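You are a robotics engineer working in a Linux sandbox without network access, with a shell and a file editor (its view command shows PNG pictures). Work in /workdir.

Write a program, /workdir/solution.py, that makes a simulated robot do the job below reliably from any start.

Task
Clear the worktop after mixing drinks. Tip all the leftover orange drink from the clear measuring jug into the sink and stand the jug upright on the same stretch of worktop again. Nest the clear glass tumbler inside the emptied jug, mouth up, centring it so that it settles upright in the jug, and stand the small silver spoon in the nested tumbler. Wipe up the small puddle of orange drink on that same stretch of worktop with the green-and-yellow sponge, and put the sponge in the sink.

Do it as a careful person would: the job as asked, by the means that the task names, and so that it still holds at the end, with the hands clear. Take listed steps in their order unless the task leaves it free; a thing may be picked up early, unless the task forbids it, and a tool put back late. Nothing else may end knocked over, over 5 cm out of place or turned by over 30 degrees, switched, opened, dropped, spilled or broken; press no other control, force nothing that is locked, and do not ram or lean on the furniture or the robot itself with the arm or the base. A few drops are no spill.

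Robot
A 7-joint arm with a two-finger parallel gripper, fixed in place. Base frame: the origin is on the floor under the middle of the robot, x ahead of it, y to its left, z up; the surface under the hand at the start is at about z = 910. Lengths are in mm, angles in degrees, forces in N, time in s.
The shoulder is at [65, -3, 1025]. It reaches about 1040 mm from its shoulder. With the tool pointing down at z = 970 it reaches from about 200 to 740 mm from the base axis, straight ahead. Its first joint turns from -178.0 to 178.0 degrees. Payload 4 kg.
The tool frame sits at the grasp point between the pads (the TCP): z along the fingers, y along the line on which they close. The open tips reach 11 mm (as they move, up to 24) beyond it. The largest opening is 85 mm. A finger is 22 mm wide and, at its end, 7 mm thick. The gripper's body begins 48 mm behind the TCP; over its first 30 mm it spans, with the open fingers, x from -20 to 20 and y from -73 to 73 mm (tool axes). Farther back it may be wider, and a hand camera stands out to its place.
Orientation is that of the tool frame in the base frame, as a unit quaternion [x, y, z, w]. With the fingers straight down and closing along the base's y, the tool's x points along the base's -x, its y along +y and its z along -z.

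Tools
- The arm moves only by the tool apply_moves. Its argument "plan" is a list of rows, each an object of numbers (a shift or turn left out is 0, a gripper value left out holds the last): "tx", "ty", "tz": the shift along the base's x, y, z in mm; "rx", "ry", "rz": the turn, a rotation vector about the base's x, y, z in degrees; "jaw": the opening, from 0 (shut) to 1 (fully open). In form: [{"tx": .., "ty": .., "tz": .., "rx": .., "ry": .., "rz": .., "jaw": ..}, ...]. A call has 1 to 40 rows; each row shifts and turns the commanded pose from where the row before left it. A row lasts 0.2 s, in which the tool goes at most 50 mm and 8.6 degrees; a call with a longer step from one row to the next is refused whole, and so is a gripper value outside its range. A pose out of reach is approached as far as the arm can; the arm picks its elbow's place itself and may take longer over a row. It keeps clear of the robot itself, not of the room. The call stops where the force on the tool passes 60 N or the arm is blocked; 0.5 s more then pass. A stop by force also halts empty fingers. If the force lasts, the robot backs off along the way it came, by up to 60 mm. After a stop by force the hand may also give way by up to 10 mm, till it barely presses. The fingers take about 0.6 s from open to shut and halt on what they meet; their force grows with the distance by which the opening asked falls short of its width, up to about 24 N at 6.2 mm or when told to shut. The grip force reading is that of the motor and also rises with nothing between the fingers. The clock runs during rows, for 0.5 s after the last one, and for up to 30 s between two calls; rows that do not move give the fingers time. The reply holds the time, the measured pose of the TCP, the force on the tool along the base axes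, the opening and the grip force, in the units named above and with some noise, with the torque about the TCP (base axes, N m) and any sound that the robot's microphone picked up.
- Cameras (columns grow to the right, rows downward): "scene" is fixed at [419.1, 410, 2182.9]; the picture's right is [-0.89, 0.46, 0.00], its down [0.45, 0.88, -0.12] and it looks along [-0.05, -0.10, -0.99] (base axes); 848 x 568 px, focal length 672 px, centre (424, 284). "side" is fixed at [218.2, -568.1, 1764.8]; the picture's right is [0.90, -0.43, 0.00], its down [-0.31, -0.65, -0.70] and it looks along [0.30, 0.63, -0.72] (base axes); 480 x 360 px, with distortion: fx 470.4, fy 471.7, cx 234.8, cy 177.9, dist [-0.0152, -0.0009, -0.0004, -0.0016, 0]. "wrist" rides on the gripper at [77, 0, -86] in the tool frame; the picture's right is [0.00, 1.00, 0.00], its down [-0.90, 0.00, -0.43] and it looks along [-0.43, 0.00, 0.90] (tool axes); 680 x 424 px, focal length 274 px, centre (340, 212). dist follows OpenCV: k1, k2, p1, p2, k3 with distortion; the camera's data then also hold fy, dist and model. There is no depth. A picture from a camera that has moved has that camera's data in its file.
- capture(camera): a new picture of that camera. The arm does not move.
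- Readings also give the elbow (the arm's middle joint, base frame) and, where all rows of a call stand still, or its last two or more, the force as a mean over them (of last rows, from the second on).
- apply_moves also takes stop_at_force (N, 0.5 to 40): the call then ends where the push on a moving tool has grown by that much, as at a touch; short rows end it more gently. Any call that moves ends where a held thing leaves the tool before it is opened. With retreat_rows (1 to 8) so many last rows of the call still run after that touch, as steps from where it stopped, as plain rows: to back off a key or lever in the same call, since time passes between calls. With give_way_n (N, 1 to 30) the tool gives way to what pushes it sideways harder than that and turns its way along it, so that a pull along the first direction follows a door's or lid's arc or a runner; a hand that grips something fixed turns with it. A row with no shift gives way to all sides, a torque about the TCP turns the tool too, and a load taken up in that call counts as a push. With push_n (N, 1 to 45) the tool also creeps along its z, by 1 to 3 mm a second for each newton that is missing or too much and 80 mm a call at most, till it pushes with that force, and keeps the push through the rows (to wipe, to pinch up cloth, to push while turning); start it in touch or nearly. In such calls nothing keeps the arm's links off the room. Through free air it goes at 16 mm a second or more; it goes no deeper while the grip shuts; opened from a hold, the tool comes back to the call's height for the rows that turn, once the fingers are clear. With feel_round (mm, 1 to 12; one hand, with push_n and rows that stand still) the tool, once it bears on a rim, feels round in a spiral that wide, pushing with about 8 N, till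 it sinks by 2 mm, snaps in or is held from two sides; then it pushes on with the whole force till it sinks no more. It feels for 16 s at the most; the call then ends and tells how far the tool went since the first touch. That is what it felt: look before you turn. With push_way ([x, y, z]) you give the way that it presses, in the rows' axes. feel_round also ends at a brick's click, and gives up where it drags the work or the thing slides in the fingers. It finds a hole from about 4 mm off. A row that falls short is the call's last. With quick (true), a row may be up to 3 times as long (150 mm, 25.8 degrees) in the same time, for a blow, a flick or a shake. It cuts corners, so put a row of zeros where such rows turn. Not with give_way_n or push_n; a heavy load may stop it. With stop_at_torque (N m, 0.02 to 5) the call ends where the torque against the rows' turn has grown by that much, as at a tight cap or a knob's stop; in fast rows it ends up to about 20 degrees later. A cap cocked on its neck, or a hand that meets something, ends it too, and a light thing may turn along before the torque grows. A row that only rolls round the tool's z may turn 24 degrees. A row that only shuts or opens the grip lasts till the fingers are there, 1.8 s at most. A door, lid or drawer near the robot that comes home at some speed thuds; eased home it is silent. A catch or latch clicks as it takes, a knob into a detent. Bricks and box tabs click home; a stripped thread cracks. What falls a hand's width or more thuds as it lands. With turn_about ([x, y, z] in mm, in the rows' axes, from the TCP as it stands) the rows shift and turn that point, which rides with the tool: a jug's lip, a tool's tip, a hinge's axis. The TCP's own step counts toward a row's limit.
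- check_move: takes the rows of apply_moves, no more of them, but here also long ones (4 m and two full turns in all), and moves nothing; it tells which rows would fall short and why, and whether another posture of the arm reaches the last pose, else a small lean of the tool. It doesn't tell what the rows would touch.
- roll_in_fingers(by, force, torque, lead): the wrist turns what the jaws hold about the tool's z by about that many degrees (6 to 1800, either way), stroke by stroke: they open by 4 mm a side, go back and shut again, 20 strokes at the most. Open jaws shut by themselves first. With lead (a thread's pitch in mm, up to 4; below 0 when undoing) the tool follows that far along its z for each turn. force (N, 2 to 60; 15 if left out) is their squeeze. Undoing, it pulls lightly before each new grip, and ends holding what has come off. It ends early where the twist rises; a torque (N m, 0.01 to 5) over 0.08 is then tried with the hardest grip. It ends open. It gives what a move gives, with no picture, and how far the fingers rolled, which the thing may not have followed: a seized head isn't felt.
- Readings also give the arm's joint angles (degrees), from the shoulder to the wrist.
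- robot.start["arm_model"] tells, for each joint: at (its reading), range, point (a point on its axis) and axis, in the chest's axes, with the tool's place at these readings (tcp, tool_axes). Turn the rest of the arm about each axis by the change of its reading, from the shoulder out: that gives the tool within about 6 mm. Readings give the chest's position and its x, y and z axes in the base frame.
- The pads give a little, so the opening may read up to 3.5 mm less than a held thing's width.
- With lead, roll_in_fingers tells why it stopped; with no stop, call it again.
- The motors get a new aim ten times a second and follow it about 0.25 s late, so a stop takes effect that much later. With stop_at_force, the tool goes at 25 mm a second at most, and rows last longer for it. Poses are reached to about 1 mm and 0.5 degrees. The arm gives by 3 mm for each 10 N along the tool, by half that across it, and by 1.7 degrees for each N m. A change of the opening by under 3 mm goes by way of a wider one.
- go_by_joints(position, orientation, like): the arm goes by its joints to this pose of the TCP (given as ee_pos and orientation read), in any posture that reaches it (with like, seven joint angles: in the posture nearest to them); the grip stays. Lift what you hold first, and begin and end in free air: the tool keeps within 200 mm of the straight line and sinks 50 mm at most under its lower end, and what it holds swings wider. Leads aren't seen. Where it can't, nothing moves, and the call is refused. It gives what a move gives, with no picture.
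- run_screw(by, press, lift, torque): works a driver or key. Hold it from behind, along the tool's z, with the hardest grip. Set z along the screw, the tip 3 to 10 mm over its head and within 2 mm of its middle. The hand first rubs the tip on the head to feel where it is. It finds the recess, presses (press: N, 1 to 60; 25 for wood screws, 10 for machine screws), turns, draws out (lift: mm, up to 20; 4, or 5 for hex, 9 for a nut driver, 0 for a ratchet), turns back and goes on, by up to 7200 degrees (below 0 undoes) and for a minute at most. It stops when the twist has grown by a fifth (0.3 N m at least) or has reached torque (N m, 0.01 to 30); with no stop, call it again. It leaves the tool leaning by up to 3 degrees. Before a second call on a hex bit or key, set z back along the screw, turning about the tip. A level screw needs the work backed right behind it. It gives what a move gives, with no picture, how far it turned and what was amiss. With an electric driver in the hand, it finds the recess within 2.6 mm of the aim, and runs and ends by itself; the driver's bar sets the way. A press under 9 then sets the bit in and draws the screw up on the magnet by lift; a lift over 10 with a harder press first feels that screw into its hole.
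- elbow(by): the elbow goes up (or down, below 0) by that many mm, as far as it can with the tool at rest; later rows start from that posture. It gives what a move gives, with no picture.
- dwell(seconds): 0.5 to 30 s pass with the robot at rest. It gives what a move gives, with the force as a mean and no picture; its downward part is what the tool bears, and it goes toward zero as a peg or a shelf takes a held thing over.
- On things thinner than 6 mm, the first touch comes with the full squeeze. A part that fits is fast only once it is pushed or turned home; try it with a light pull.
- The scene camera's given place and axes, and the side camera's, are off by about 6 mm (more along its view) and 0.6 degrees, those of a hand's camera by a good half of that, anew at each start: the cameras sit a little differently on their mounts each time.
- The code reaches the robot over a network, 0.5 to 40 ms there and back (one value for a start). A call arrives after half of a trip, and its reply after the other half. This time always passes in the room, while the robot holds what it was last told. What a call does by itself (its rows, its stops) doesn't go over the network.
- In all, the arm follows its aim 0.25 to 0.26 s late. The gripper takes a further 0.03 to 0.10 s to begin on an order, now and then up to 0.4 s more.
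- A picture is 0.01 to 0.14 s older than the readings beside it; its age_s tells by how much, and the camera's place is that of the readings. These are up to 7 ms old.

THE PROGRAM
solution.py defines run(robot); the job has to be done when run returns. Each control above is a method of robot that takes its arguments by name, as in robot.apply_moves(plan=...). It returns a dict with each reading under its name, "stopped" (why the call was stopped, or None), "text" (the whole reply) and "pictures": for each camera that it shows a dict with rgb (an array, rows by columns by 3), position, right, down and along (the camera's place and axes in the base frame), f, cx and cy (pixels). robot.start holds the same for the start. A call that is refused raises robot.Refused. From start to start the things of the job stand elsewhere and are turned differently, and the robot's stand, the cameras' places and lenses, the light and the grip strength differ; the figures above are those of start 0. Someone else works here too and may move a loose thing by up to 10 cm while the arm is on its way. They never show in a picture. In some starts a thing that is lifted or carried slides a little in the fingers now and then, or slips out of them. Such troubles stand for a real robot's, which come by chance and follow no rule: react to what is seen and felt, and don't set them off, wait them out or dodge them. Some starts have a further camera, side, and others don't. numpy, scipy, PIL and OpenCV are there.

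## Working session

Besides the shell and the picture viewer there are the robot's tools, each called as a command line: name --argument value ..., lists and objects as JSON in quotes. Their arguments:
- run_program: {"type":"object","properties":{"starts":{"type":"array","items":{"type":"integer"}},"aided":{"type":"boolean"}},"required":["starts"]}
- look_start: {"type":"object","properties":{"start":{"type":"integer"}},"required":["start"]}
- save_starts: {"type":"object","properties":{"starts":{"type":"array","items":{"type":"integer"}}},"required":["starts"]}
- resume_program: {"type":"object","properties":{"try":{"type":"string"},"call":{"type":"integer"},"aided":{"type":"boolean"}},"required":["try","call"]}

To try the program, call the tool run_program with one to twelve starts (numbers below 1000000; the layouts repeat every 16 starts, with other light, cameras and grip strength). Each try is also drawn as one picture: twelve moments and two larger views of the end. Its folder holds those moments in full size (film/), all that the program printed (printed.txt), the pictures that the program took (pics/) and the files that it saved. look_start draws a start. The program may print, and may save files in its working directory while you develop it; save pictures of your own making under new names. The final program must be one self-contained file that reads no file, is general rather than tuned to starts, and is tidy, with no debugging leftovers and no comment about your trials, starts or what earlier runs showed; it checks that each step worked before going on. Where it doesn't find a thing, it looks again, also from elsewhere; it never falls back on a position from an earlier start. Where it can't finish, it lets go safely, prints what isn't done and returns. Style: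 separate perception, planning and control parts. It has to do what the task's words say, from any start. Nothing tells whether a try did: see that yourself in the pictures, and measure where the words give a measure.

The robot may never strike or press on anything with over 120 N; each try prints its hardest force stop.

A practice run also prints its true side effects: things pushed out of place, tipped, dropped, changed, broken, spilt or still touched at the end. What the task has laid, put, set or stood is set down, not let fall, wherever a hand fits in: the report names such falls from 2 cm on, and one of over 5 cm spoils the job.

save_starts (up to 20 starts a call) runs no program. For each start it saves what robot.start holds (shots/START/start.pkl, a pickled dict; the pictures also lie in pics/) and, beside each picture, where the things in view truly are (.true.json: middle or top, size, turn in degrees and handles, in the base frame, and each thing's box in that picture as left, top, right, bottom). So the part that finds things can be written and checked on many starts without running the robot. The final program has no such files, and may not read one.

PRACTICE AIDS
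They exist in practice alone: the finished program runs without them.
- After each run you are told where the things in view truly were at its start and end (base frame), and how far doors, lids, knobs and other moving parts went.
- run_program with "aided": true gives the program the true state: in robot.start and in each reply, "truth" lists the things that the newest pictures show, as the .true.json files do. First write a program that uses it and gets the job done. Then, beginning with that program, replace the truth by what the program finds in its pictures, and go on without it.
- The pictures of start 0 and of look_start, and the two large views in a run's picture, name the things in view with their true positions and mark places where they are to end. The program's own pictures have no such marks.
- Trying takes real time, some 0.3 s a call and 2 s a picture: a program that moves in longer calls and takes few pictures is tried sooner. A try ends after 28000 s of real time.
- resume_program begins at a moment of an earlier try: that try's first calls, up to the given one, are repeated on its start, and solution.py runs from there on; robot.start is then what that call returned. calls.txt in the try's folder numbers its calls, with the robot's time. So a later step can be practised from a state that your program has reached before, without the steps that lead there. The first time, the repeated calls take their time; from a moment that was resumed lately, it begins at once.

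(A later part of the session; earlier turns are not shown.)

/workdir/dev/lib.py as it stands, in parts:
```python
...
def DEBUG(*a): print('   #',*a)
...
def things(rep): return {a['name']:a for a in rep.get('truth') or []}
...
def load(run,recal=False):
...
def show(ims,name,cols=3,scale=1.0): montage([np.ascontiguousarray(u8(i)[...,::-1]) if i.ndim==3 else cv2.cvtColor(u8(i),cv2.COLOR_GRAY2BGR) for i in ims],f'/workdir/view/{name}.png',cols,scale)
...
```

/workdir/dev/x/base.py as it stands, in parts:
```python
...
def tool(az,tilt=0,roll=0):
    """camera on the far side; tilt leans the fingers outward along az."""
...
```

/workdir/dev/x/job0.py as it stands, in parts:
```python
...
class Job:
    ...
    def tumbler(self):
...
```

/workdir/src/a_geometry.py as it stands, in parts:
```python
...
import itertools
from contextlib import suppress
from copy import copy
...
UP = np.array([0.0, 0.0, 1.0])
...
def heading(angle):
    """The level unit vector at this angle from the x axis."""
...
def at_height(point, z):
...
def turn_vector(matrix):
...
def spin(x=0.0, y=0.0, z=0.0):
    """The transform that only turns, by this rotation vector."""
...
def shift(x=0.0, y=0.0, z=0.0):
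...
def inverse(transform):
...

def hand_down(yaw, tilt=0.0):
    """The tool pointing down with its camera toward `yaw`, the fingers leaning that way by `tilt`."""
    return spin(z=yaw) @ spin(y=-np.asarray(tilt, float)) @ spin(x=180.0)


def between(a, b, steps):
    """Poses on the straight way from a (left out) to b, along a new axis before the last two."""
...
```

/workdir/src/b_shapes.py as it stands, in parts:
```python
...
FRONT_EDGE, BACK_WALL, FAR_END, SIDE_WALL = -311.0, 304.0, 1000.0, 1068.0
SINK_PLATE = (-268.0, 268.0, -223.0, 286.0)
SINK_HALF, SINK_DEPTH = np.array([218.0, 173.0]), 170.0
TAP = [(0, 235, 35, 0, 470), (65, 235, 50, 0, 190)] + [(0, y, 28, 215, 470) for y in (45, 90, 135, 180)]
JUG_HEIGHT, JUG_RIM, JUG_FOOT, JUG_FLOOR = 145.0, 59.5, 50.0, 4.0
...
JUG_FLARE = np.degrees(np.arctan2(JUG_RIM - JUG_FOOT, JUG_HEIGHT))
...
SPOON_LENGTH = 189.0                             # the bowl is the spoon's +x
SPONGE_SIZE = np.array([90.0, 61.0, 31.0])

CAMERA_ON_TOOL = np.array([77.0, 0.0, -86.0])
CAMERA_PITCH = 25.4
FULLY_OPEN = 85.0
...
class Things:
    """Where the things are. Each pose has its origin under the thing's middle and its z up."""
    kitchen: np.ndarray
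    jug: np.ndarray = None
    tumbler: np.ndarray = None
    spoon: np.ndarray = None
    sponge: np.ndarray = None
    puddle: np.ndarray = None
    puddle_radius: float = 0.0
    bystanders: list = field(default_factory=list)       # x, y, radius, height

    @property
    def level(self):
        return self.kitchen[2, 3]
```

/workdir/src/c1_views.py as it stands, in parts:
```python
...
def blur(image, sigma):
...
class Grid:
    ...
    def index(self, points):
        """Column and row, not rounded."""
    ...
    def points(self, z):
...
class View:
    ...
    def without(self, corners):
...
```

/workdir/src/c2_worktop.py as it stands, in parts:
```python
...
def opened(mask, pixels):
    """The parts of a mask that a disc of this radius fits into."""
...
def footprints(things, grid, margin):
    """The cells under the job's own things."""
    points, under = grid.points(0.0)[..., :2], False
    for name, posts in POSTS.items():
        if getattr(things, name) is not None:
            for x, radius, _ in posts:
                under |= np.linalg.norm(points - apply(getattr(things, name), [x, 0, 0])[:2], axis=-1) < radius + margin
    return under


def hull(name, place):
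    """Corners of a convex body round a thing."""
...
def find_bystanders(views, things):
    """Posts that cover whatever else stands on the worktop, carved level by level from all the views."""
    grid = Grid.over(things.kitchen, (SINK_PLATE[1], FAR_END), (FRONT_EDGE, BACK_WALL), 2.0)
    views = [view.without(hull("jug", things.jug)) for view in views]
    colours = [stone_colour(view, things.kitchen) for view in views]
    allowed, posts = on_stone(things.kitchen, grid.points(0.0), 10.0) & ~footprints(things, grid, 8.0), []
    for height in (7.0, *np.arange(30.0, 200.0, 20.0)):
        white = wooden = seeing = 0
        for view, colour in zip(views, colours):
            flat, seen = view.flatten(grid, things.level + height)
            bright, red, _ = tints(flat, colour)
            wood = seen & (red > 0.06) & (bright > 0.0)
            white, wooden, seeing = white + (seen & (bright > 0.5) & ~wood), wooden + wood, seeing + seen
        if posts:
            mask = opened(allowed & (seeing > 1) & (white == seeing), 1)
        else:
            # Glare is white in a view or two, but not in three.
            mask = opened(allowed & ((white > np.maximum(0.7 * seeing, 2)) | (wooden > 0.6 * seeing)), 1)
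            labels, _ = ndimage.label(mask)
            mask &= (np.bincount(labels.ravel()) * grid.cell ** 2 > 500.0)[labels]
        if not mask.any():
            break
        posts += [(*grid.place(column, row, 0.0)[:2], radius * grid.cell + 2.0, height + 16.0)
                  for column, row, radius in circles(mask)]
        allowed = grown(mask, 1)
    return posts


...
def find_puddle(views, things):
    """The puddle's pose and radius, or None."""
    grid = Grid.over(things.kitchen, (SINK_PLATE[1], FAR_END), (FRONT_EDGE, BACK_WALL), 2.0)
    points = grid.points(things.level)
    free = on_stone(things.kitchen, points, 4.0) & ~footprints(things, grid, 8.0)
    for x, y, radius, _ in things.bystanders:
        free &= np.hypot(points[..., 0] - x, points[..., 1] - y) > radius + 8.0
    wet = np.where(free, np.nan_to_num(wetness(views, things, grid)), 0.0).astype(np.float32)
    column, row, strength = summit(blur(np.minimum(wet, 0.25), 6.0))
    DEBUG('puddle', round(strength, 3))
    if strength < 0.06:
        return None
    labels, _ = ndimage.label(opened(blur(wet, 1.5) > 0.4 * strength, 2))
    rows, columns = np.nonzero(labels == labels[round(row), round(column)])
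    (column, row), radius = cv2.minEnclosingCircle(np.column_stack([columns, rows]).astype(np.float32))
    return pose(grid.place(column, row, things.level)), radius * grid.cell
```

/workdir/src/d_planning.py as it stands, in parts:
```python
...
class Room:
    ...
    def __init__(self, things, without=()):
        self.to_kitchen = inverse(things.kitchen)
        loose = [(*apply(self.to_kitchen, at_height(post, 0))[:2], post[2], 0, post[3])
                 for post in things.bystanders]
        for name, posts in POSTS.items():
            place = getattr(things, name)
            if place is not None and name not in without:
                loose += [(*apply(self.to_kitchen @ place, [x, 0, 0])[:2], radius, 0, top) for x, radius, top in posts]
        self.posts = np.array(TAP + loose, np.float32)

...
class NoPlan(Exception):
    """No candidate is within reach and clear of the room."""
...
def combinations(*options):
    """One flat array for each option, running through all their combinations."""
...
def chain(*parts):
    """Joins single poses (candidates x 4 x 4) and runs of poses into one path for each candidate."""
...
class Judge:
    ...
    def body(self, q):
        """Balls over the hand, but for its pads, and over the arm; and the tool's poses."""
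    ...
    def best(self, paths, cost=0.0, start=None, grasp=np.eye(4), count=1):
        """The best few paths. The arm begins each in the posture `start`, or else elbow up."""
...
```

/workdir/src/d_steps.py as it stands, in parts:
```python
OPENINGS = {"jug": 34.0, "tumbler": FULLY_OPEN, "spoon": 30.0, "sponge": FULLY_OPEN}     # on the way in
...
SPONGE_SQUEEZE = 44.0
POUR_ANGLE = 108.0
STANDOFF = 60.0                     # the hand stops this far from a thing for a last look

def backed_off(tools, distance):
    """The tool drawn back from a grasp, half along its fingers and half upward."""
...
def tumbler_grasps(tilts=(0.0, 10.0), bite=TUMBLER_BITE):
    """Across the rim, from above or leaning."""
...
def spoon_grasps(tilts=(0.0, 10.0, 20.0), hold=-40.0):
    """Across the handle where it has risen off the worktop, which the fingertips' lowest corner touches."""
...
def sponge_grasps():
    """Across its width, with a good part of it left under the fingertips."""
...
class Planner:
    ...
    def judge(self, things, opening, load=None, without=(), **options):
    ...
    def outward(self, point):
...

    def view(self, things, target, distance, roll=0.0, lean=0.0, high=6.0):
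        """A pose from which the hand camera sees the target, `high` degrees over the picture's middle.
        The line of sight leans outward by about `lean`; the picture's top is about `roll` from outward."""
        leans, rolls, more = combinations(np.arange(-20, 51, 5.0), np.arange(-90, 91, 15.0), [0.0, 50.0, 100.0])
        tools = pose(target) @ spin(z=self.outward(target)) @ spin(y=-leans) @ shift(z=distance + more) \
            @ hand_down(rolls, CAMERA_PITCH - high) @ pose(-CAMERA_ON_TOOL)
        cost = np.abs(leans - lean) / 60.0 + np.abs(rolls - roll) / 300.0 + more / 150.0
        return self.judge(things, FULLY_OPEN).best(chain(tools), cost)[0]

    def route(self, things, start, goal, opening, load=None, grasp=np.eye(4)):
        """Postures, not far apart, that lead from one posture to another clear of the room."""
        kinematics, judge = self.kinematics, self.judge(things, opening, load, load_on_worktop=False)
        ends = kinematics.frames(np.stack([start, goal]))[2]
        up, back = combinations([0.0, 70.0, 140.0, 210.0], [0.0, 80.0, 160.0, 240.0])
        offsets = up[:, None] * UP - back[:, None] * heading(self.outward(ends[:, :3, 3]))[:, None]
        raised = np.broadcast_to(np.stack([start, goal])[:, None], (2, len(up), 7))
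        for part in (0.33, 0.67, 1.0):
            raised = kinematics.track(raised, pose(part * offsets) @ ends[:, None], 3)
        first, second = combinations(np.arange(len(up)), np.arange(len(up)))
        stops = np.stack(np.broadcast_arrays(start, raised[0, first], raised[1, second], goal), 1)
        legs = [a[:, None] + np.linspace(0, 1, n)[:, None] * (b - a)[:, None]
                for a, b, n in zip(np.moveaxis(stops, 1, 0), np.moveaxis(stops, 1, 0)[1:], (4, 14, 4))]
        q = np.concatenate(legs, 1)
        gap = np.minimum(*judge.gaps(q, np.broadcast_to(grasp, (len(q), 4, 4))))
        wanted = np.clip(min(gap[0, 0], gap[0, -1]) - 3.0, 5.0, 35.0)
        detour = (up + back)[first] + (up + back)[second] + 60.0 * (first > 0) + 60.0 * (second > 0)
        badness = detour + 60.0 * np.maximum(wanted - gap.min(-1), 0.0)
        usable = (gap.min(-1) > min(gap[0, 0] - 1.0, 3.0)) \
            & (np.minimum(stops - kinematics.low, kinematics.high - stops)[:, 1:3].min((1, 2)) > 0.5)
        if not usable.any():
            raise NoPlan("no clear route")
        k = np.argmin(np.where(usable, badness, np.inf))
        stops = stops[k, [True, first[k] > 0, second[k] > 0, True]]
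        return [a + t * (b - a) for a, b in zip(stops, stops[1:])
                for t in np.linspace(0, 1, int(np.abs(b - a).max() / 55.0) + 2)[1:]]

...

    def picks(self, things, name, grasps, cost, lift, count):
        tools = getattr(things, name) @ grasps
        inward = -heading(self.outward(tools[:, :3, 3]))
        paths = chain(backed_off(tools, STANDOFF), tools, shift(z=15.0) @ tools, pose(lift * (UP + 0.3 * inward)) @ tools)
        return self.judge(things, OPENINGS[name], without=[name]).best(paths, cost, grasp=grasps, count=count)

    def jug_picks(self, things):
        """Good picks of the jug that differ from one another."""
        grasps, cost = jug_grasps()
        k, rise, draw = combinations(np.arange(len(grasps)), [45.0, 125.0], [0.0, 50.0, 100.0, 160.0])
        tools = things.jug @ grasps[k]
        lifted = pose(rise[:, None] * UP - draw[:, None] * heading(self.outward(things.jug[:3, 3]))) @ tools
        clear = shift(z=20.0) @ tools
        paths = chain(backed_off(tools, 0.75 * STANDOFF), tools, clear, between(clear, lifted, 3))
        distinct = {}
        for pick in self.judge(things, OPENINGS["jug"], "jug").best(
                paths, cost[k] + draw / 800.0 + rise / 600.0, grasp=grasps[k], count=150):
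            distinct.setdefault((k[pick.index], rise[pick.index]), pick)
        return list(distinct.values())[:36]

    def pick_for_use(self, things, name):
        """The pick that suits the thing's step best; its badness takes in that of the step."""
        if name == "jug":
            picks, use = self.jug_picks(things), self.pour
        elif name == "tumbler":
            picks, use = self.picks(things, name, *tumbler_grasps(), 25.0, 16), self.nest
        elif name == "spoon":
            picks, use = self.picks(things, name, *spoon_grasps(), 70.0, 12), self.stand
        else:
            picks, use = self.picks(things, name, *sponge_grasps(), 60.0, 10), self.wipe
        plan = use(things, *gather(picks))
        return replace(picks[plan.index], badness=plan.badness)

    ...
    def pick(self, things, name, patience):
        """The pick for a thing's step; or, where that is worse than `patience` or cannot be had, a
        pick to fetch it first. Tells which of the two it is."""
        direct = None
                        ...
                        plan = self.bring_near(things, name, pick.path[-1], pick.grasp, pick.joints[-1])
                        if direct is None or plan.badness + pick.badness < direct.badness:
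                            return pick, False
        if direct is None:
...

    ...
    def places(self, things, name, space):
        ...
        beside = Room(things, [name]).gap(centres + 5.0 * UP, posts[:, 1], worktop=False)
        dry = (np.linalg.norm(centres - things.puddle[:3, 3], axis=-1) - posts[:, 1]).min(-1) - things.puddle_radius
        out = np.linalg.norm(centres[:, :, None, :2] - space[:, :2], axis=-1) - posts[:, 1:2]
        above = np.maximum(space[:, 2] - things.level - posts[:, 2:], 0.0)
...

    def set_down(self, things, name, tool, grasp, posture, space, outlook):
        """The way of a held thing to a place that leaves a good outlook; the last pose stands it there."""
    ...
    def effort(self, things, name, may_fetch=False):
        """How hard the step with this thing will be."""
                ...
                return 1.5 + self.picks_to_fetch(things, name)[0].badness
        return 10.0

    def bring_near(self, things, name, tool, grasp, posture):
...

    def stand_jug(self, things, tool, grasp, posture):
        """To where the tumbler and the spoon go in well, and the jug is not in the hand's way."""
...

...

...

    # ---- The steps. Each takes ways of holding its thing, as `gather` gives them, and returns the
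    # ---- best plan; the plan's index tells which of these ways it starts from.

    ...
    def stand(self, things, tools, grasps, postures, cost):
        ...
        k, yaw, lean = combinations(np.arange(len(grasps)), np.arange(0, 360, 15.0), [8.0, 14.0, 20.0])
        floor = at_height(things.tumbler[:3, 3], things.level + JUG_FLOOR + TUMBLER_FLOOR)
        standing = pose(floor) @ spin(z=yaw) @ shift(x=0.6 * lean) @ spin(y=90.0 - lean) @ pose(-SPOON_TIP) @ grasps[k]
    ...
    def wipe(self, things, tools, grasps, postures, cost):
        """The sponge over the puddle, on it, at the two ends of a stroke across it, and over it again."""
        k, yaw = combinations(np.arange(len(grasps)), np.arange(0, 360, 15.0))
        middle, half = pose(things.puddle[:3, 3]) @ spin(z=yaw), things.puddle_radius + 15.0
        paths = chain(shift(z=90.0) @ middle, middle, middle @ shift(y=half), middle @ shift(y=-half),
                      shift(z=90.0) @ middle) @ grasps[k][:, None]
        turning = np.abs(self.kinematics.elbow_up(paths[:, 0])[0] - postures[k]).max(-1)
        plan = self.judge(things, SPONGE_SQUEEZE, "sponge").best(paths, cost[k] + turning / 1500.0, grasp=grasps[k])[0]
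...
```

```bash
cd /workdir && cat > dev/p15.py <<'E'
from lib import *
ims=[]
for r in ('start20','start24','start31'):
    R=load(r)
    for v in R.tag('puddle before','puddle after'): ims.append(v.rgb)
    print(r,[(x[2]['grip_width'],x[2]['grasp_force']) for x in R.L[-32:] if 'grip_width' in x[2]])
show(ims,'b',2,0.9)
E
timeout 200 python3 dev/p15.py
```

```text
start20 [(85.2, 0.0), (85.2, 0.1), (85.2, 0.1), (85.2, 0.1), (85.2, 0.1), (45.3, 7.2), (45.3, 7.4), (45.3, 5.9), (45.3, 6.4), (45.3, 5.3), (45.3, 5.1), (45.3, 6.8), (45.3, 6.9), (45.3, 6.3), (45.3, 5.9), (45.3, 5.5), (45.3, 5.7), (45.3, 6.3), (45.3, 5.1), (45.3, 6.0), (45.3, 6.1), (85.2, 0.0), (85.2, 0.1), (85.2, 0.0)]
start24 [(29.5, 0.1), (85.2, 0.0), (85.2, 0.1), (85.2, 0.0), (85.2, 0.0), (85.2, 0.0), (46.2, 6.7), (46.2, 7.6), (45.7, 6.0), (45.7, 5.8), (45.7, 5.8), (45.7, 5.7), (45.7, 6.7), (45.7, 7.0), (45.7, 7.0), (45.7, 5.5), (45.7, 5.6), (45.7, 5.7), (45.7, 5.8), (45.7, 6.5), (85.6, 0.2), (85.6, 0.0), (85.6, 0.1)]
start31 [(85.1, 0.1), (85.1, 0.1), (46.8, 6.5), (46.8, 7.1), (46.2, 5.6), (46.2, 5.4), (46.2, 5.3), (46.2, 5.2), (46.2, 5.0), (46.2, 5.3), (46.2, 6.4), (46.2, 6.3), (46.2, 6.7), (46.2, 5.8), (46.2, 5.9), (46.2, 5.0), (46.2, 5.2), (46.2, 5.3), (46.2, 5.7), (46.2, 5.2), (46.2, 5.8), (85.4, 0.0), (85.4, 0.1), (85.4, 0.0)]
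```

View /workdir/view/a.png

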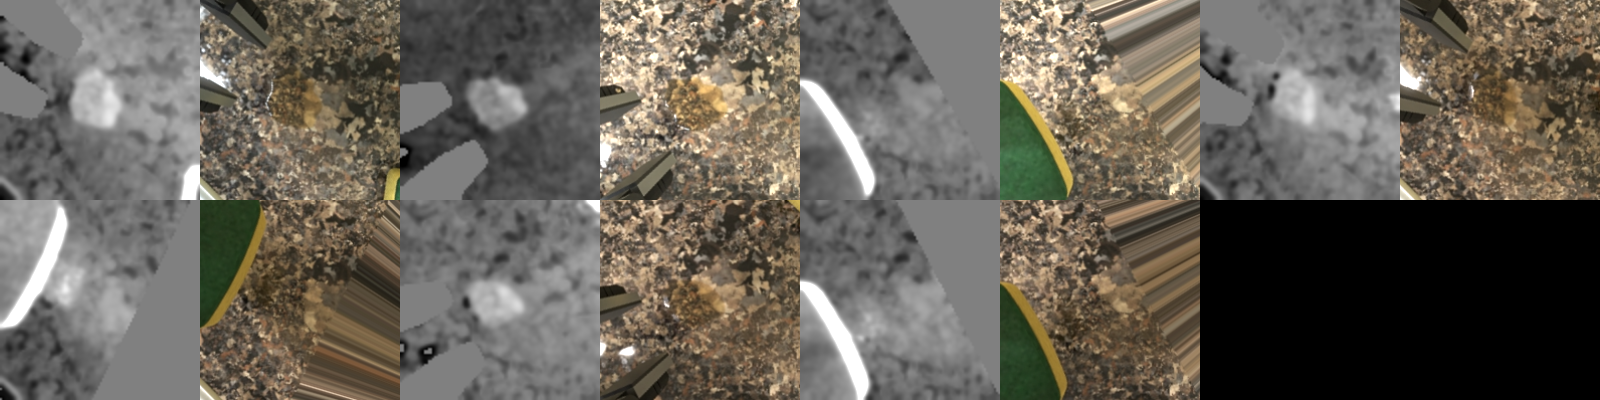

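```bash
cd /workdir && cp -r src /tmp/src_backup_1 && python3 - <<'E'
import re
def sub(path, old, new, count=1):
    s=open(path).read()
    assert s.count(old)>=1, (path, old)
    assert count!=1 or s.count(old)==1, (path, old, s.count(old))
    open(path,'w').write(s.replace(old,new))
for f in ('src/c1_views.py','src/c2_worktop.py'):
    s=open(f).read(); s=re.sub(r'\n *DEBUG\(.*\)\n','\n',s); open(f,'w').write(s)

# geometry
sub('src/a_geometry.py','from contextlib import suppress','from contextlib import contextmanager, suppress')
sub('src/a_geometry.py','def hand_down(', '''def apart(a, b):
    """How far poses are from one another; a degree counts as 3 mm."""
    off = inverse(a) @ b
    return np.linalg.norm(off[..., :3, 3], axis=-1) + 3.0 * np.linalg.norm(turn_vector(off[..., :3, :3]), axis=-1)


def hand_down(''')
# shapes
sub('src/b_shapes.py','''    tumbler: np.ndarray = None
    spoon: np.ndarray = None
''','''    tumbler: np.ndarray = None                           # while it stands on the worktop
    nested: np.ndarray = None                            # the tumbler in the jug, in the jug's frame
    spoon: np.ndarray = None                             # while it lies on the worktop
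    spoon_stands: bool = False
''')
sub('src/b_shapes.py','SINK_PLATE = (','MIDDLE = np.array([640.0, 0.0, 0.0])              # of the stretch that the things are on\nSINK_PLATE = (')
sub('src/b_shapes.py','SPONGE_SIZE = ','SPOON_POST = (85.0, 190.0)                       # radius and height round the jug with the spoon in it\nSPONGE_SIZE = ')
# worktop
sub('src/c2_worktop.py','''    points, under = grid.points(0.0)[..., :2], False
''','''    points = grid.points(0.0)[..., :2]
    under = np.zeros(points.shape[:2], bool)
''')
sub('src/c2_worktop.py','''    views = [view.without(hull("jug", things.jug)) for view in views]
''','''    if things.jug is not None:
        views = [view.without(hull("jug", things.jug)) for view in views]
''')
sub('src/c2_worktop.py','''    """The puddle's pose and radius, or None."""''','''    """The puddle's pose, or None, and its radius."""''')
sub('src/c2_worktop.py','''    if strength < 0.06:
        return None
''','''    if strength < 0.05:
        return None, 0.0
''')
sub('src/c2_worktop.py','''    labels, _ = ndimage.label(opened(blur(wet, 1.5) > 0.4 * strength, 2))
    rows, columns = np.nonzero(labels == labels[round(row), round(column)])
''','''    stain = opened(blur(wet, 1.5) > 0.4 * strength, 2)
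    labels, _ = ndimage.label(cv2.circle(stain.astype(np.uint8), (round(column), round(row)), 5, 1, -1))
    rows, columns = np.nonzero(labels == labels[round(row), round(column)])
''')
# planning
sub('src/d_planning.py','''        self.posts = np.array(TAP + loose''','''        if things.spoon_stands:
            loose.append((*(self.to_kitchen @ things.jug)[:2, 3], SPOON_POST[0], 0, SPOON_POST[1]))
        self.posts = np.array(TAP + loose''')
S='src/d_steps.py'
sub(S,'STANDOFF = 60.0 ','CLEAR_HEIGHT = 230.0                # over everything on the worktop\nHOPELESS = 10.0                     # the badness of a step that has no plan\nSTANDOFF = 60.0 ')
sub(S,'''    grasps = spin(z=around) @ shift(JUG_RIM - 2.5, 0, JUG_HEIGHT - 14.0) @ spin(y=JUG_FLARE) \\
        @ hand_down(side, tilt) @ shift(z=-8.0)
''','''    grasps = spin(z=around) @ shift(JUG_RIM - 1.6, 0, JUG_HEIGHT) @ spin(y=JUG_FLARE) @ shift(z=tilt / 5.0 - 22.0) \\
        @ hand_down(side, tilt) @ shift(z=-8.0)
''')
sub(S,'backed_off(tools, 0.75 * STANDOFF)','backed_off(tools, 0.9 * STANDOFF)')
s=open(S).read()
a=s.index('    def view(self'); b=s.index('    def route(self')
s=s[:a]+'''    def view(self, things, load, grasp, target, distance, roll=0.0, lean=0.0, high=6.0, aside=0.0):
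        """A pose from which the hand camera sees the target, `high` degrees over the picture's middle
        and `aside` of it. The line of sight leans outward by about `lean`; the picture's top is
        about `roll` from outward."""
        leans, rolls, more = combinations(np.arange(-30, 51, 5.0), np.arange(-90, 91, 15.0), [0.0, 50.0, 100.0])
        tools = pose(target) @ spin(z=self.outward(target)) @ spin(y=-leans) @ shift(z=distance + more) \\
            @ spin(z=rolls) @ spin(x=aside) @ hand_down(0.0, CAMERA_PITCH - high) @ pose(-CAMERA_ON_TOOL)
        cost = np.abs(leans - lean) / 60.0 + np.abs(rolls - roll) / 300.0 + more / 150.0
        return self.judge(things, FULLY_OPEN, load, load_on_worktop=False).best(chain(tools), cost, grasp=grasp)[0]

    def way_up(self, things, tool, posture, opening):
        """Up over everything, drawing the empty hand in as far as the arm's reach asks."""
        draw, rise = np.arange(0.0, 241.0, 60.0), max(things.level + CLEAR_HEIGHT - tool[2, 3], 0.0)
        tops = pose(rise * UP - draw[:, None] * heading(self.outward(tool[:3, 3]))) @ tool
        return self.judge(things, opening).best(between(tool, tops, 4), draw / 300.0, posture)[0]

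'''+s[b:]
open(S,'w').write(s)
sub(S,'''        """The pick that suits the thing's step best; its badness takes in that of the step."""
''','''        """The pick that suits the thing's step best; its badness takes in that of the step."""
        if getattr(things, name) is None or (name == "sponge" and things.puddle is None):
            raise NoPlan(f"something for the {name}'s step is missing")
''')
sub(S,'''        if name == "jug":
            return self.jug_picks(things)[:6]
''','''        if getattr(things, name) is None:
            raise NoPlan(f"the {name} is missing")
        if name == "jug":
            return self.jug_picks(things)[:6]
''')
sub(S,'''                        if direct is None or plan.badness + pick.badness < direct.badness:
''','''                        if plan.badness + pick.badness < (direct.badness if direct else HOPELESS):
''')
sub(S,'''        dry = (np.linalg.norm(centres - things.puddle[:3, 3], axis=-1) - posts[:, 1]).min(-1) - things.puddle_radius
''','''        dry = np.full(len(places), 99.0)
        if things.puddle is not None:
            dry = (np.linalg.norm(centres - things.puddle[:3, 3], axis=-1) - posts[:, 1]).min(-1) - things.puddle_radius
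''')
sub(S,'''        return 10.0
''','''        return HOPELESS

    def outlook(self, things):
        """How hard the later steps will be with the jug where it is."""
        nested = replace(things, tumbler=None, nested=np.eye(4))
        return (self.effort(things, "tumbler", True) if things.nested is None else 0.0) \\
            + self.effort(nested, "spoon", True) + self.effort(nested, "sponge")
''')
s=open(S).read()
a=s.index('    def stand_jug(self'); b=s.index('    # ---- The steps.')
s=s[:a]+'''    def stand_jug(self, things, name, tool, grasp, posture):
        """To where the tumbler and the spoon go in well, and the jug is not in the hand's way."""
        bare, space = replace(things, jug=None), [np.zeros((0, 4))]
        if things.puddle is not None:
            space.append(np.append(things.puddle[:3, 3] + 100.0 * UP, things.puddle_radius + 70.0)[None])
        for other, grasps in (("tumbler", tumbler_grasps()), ("spoon", spoon_grasps()), ("sponge", sponge_grasps())):
            with suppress(NoPlan):
                posture_there = self.picks(bare, other, *grasps, 40.0, 1)[0].joints[1]
                space.append(np.column_stack(self.judge(bare, OPENINGS[other]).body(posture_there)[:2]))
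        return self.set_down(things, name, tool, grasp, posture, np.concatenate(space), self.outlook)

'''+s[b:]
open(S,'w').write(s)
sub(S,'''    def picks(self, things, name, grasps, cost, lift, count):
''','''    def picks(self, things, name, grasps, cost, lift, count):
        if getattr(things, name) is None:
            raise NoPlan(f"the {name} is missing")
''')
sub(S,'''        if getattr(things, name) is None or (name == "sponge" and things.puddle is None):
            raise NoPlan(f"something for the {name}'s step is missing")
''','')
sub(S,'''        if getattr(things, name) is None:
            raise NoPlan(f"the {name} is missing")
        if name == "jug":
            return self.jug_picks(things)[:6]
''','''        if name == "jug":
            return self.jug_picks(things)[:6]
''')
sub(S,'''        k, yaw = combinations(np.arange(len(grasps)), np.arange(0, 360, 15.0))
        middle, half''','''        if things.puddle is None:
            raise NoPlan("the puddle is missing")
        k, yaw = combinations(np.arange(len(grasps)), np.arange(0, 360, 15.0))
        middle, half''')
sub(S,'floor = at_height(things.tumbler[:3, 3], ','floor = at_height((things.jug @ things.nested)[:3, 3], ')
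sub(S,'''        paths = chain(shift(z=90.0) @ middle, middle, middle @ shift(y=half), middle @ shift(y=-half),
                      shift(z=90.0) @ middle) @ grasps[k][:, None]
''','''        ends = [middle @ shift(x, y) for x, y in ((0.0, half), (0.0, -half), (half - 15.0, 0.0), (15.0 - half, 0.0))]
        paths = chain(shift(z=90.0) @ middle, middle, *ends) @ grasps[k][:, None]
''')
sub(S,'''"""The sponge over the puddle, on it, at the two ends of a stroke across it, and over it again."""''','''"""The sponge over the puddle, on it, and at the ends of two strokes that cross there."""''')
E
cat > src/e_control.py <<'E'


# =============================================================================================
# Control
# =============================================================================================

WIDTHS = {"jug": (1.5, 10.0), "tumbler": (72.0, 82.5), "spoon": (1.5, 15.0), "sponge": (40.0, 60.0)}     # when held


class Trouble(Exception):
    """A step did not go as planned; the job looks again and retries it."""


class Arm:
    """The robot's controls. Rows are relative, so the commanded pose is kept here as `aim`.
    `held` names the thing in the fingers, and `grasp` is the tool's pose in that thing's frame."""

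    def __init__(self, robot):
        self.robot = robot
        self.reading = robot.start
        self.aim = self.pose
        self.held, self.grasp = None, np.eye(4)

    @property
    def pose(self):
        return pose(self.reading["ee_pos"], Rotation.from_quat(self.reading["orientation"]).as_matrix())

    @property
    def joints(self):
        return np.array(self.reading["joint angles"])

    @property
    def opening(self):
        return min(self.reading["grip_width"], FULLY_OPEN)

    def grips(self, name):
        return WIDTHS[name][0] < self.opening < WIDTHS[name][1] and self.reading["grasp_force"] > 2.0

    def command(self, control, aim, **arguments):
        """Gives an order that should leave the tool at `aim`. Returns why it didn't, or None."""
        try:
            self.reading = control(**arguments)
        except self.robot.Refused as refusal:
            raise Trouble(refusal) from None
        why = self.reading["stopped"] or ("the arm fell short" if apart(aim, self.pose) > 20.0 else None)
        self.aim = self.pose if why else aim
        if self.held and not self.grips(self.held):
            name, self.held = self.held, None
            raise Trouble(f"the {name} slipped out of the fingers")
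        return why

    @staticmethod
    def step(a, b):
        return np.concatenate([b[:3, 3] - a[:3, 3], turn_vector(b[:3, :3] @ a[:3, :3].T)])

    def follow(self, path, speed=120.0, turning=30.0, rest=2, **options):
        """Leads the tool through the poses, then rests for some rows. Returns why it stopped early, or None."""
        stops = [self.aim]
        for goal in np.reshape(path, (-1, 4, 4)):
            step = self.step(stops[-1], goal)
            seconds = max(np.linalg.norm(step[:3]) / speed, np.linalg.norm(step[3:]) / turning)
            stops += list(between(stops[-1], goal, max(1, int(np.ceil(seconds / 0.2 - 0.05)))))
        stops += [stops[-1]] * rest
        for first in range(0, len(stops) - 1, 40):
            part = stops[first:first + 41]
            rows = [dict(zip(("tx", "ty", "tz", "rx", "ry", "rz"), self.step(a, b).tolist()))
                    for a, b in zip(part, part[1:])]
            why = self.command(self.robot.apply_moves, part[-1], plan=rows, **options)
            if why:
                return why
        return None

    def go(self, path, **how):
        """Like follow, for moves that nothing should stop."""
        why = self.follow(path, **how)
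        if why:
            raise Trouble(why)

    def feel(self, path, force, speed=25.0):
        """Moves slowly through the poses till something is touched. Tells whether anything was."""
        why = self.follow(path, speed=speed, rest=0, stop_at_force=force)
        if why and "the force on the tool" not in why:
            raise Trouble(why)
        return why is not None

    def lower(self, path, force, beyond=15.0, speed=12.0):
        """Feels its way down a path, slowest at the end, and a little beyond that.
        Returns how far over the path's end the tool has come to rest."""
        *way, end = np.reshape(path, (-1, 4, 4))
        if not self.feel([*way, shift(z=12.0) @ end], force):
            self.feel(shift(z=-beyond) @ end, force, speed)
        return self.pose[2, 3] - end[2, 3]

    def back_along(self, path):
        """From wherever on a path the tool is, back to its start."""
        self.go(path[max(np.argmin(apart(path, self.aim)) - 1, 0)::-1], speed=60.0)

    @contextmanager
    def retracing(self, path):
        """Where the work along a path meets trouble, the tool first goes back to the path's start."""
        try:
            yield
        except Trouble:
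            self.back_along(path)
            raise

    def swing(self, goal, joints):
        """Goes to a pose by the joints."""
        why = self.command(self.robot.go_by_joints, goal, position=goal[:3, 3].tolist(), like=joints.tolist(),
                           orientation=Rotation.from_matrix(goal[:3, :3]).as_quat().tolist())
        if why:
            raise Trouble(why)

    def rest(self, seconds):
        self.command(self.robot.dwell, self.aim, seconds=seconds)

    def set_fingers(self, opening):
        self.command(self.robot.apply_moves, self.aim, plan=[{"jaw": opening / FULLY_OPEN}])
        self.rest(0.5)

    def close_on(self, name, place):
        self.set_fingers(SPONGE_SQUEEZE if name == "sponge" else 0.0)
        if not self.grips(name):
            self.set_fingers(OPENINGS[name])
            raise Trouble(f"the fingers missed the {name}")
        self.held, self.grasp = name, inverse(place) @ self.aim

    def let_go(self):
        name, self.held = self.held, None
        self.set_fingers(OPENINGS[name])

    def picture(self, camera):
        return self.robot.capture(camera=camera)["pictures"][camera]
E
grep -n "stopped in row\|left the tool" runs/008_start22/printed.txt | cut -c1-600 | tail -3
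```

```text
41:29 apply 37.3 [575.8, 292.9, 1093.3] F [-0.7, 0.0, 0.4] [-0.05, -0.06, -0.02] w 0.0 30.2 q [26, 28, -6, 64, 3, 73, 15] stopped in row 10: the held thing left the tool; the commanded pose is now the measured one
42:TROUBLE Trouble('stopped in row 10: the held thing left the tool; the commanded pose is now the measured one')
```

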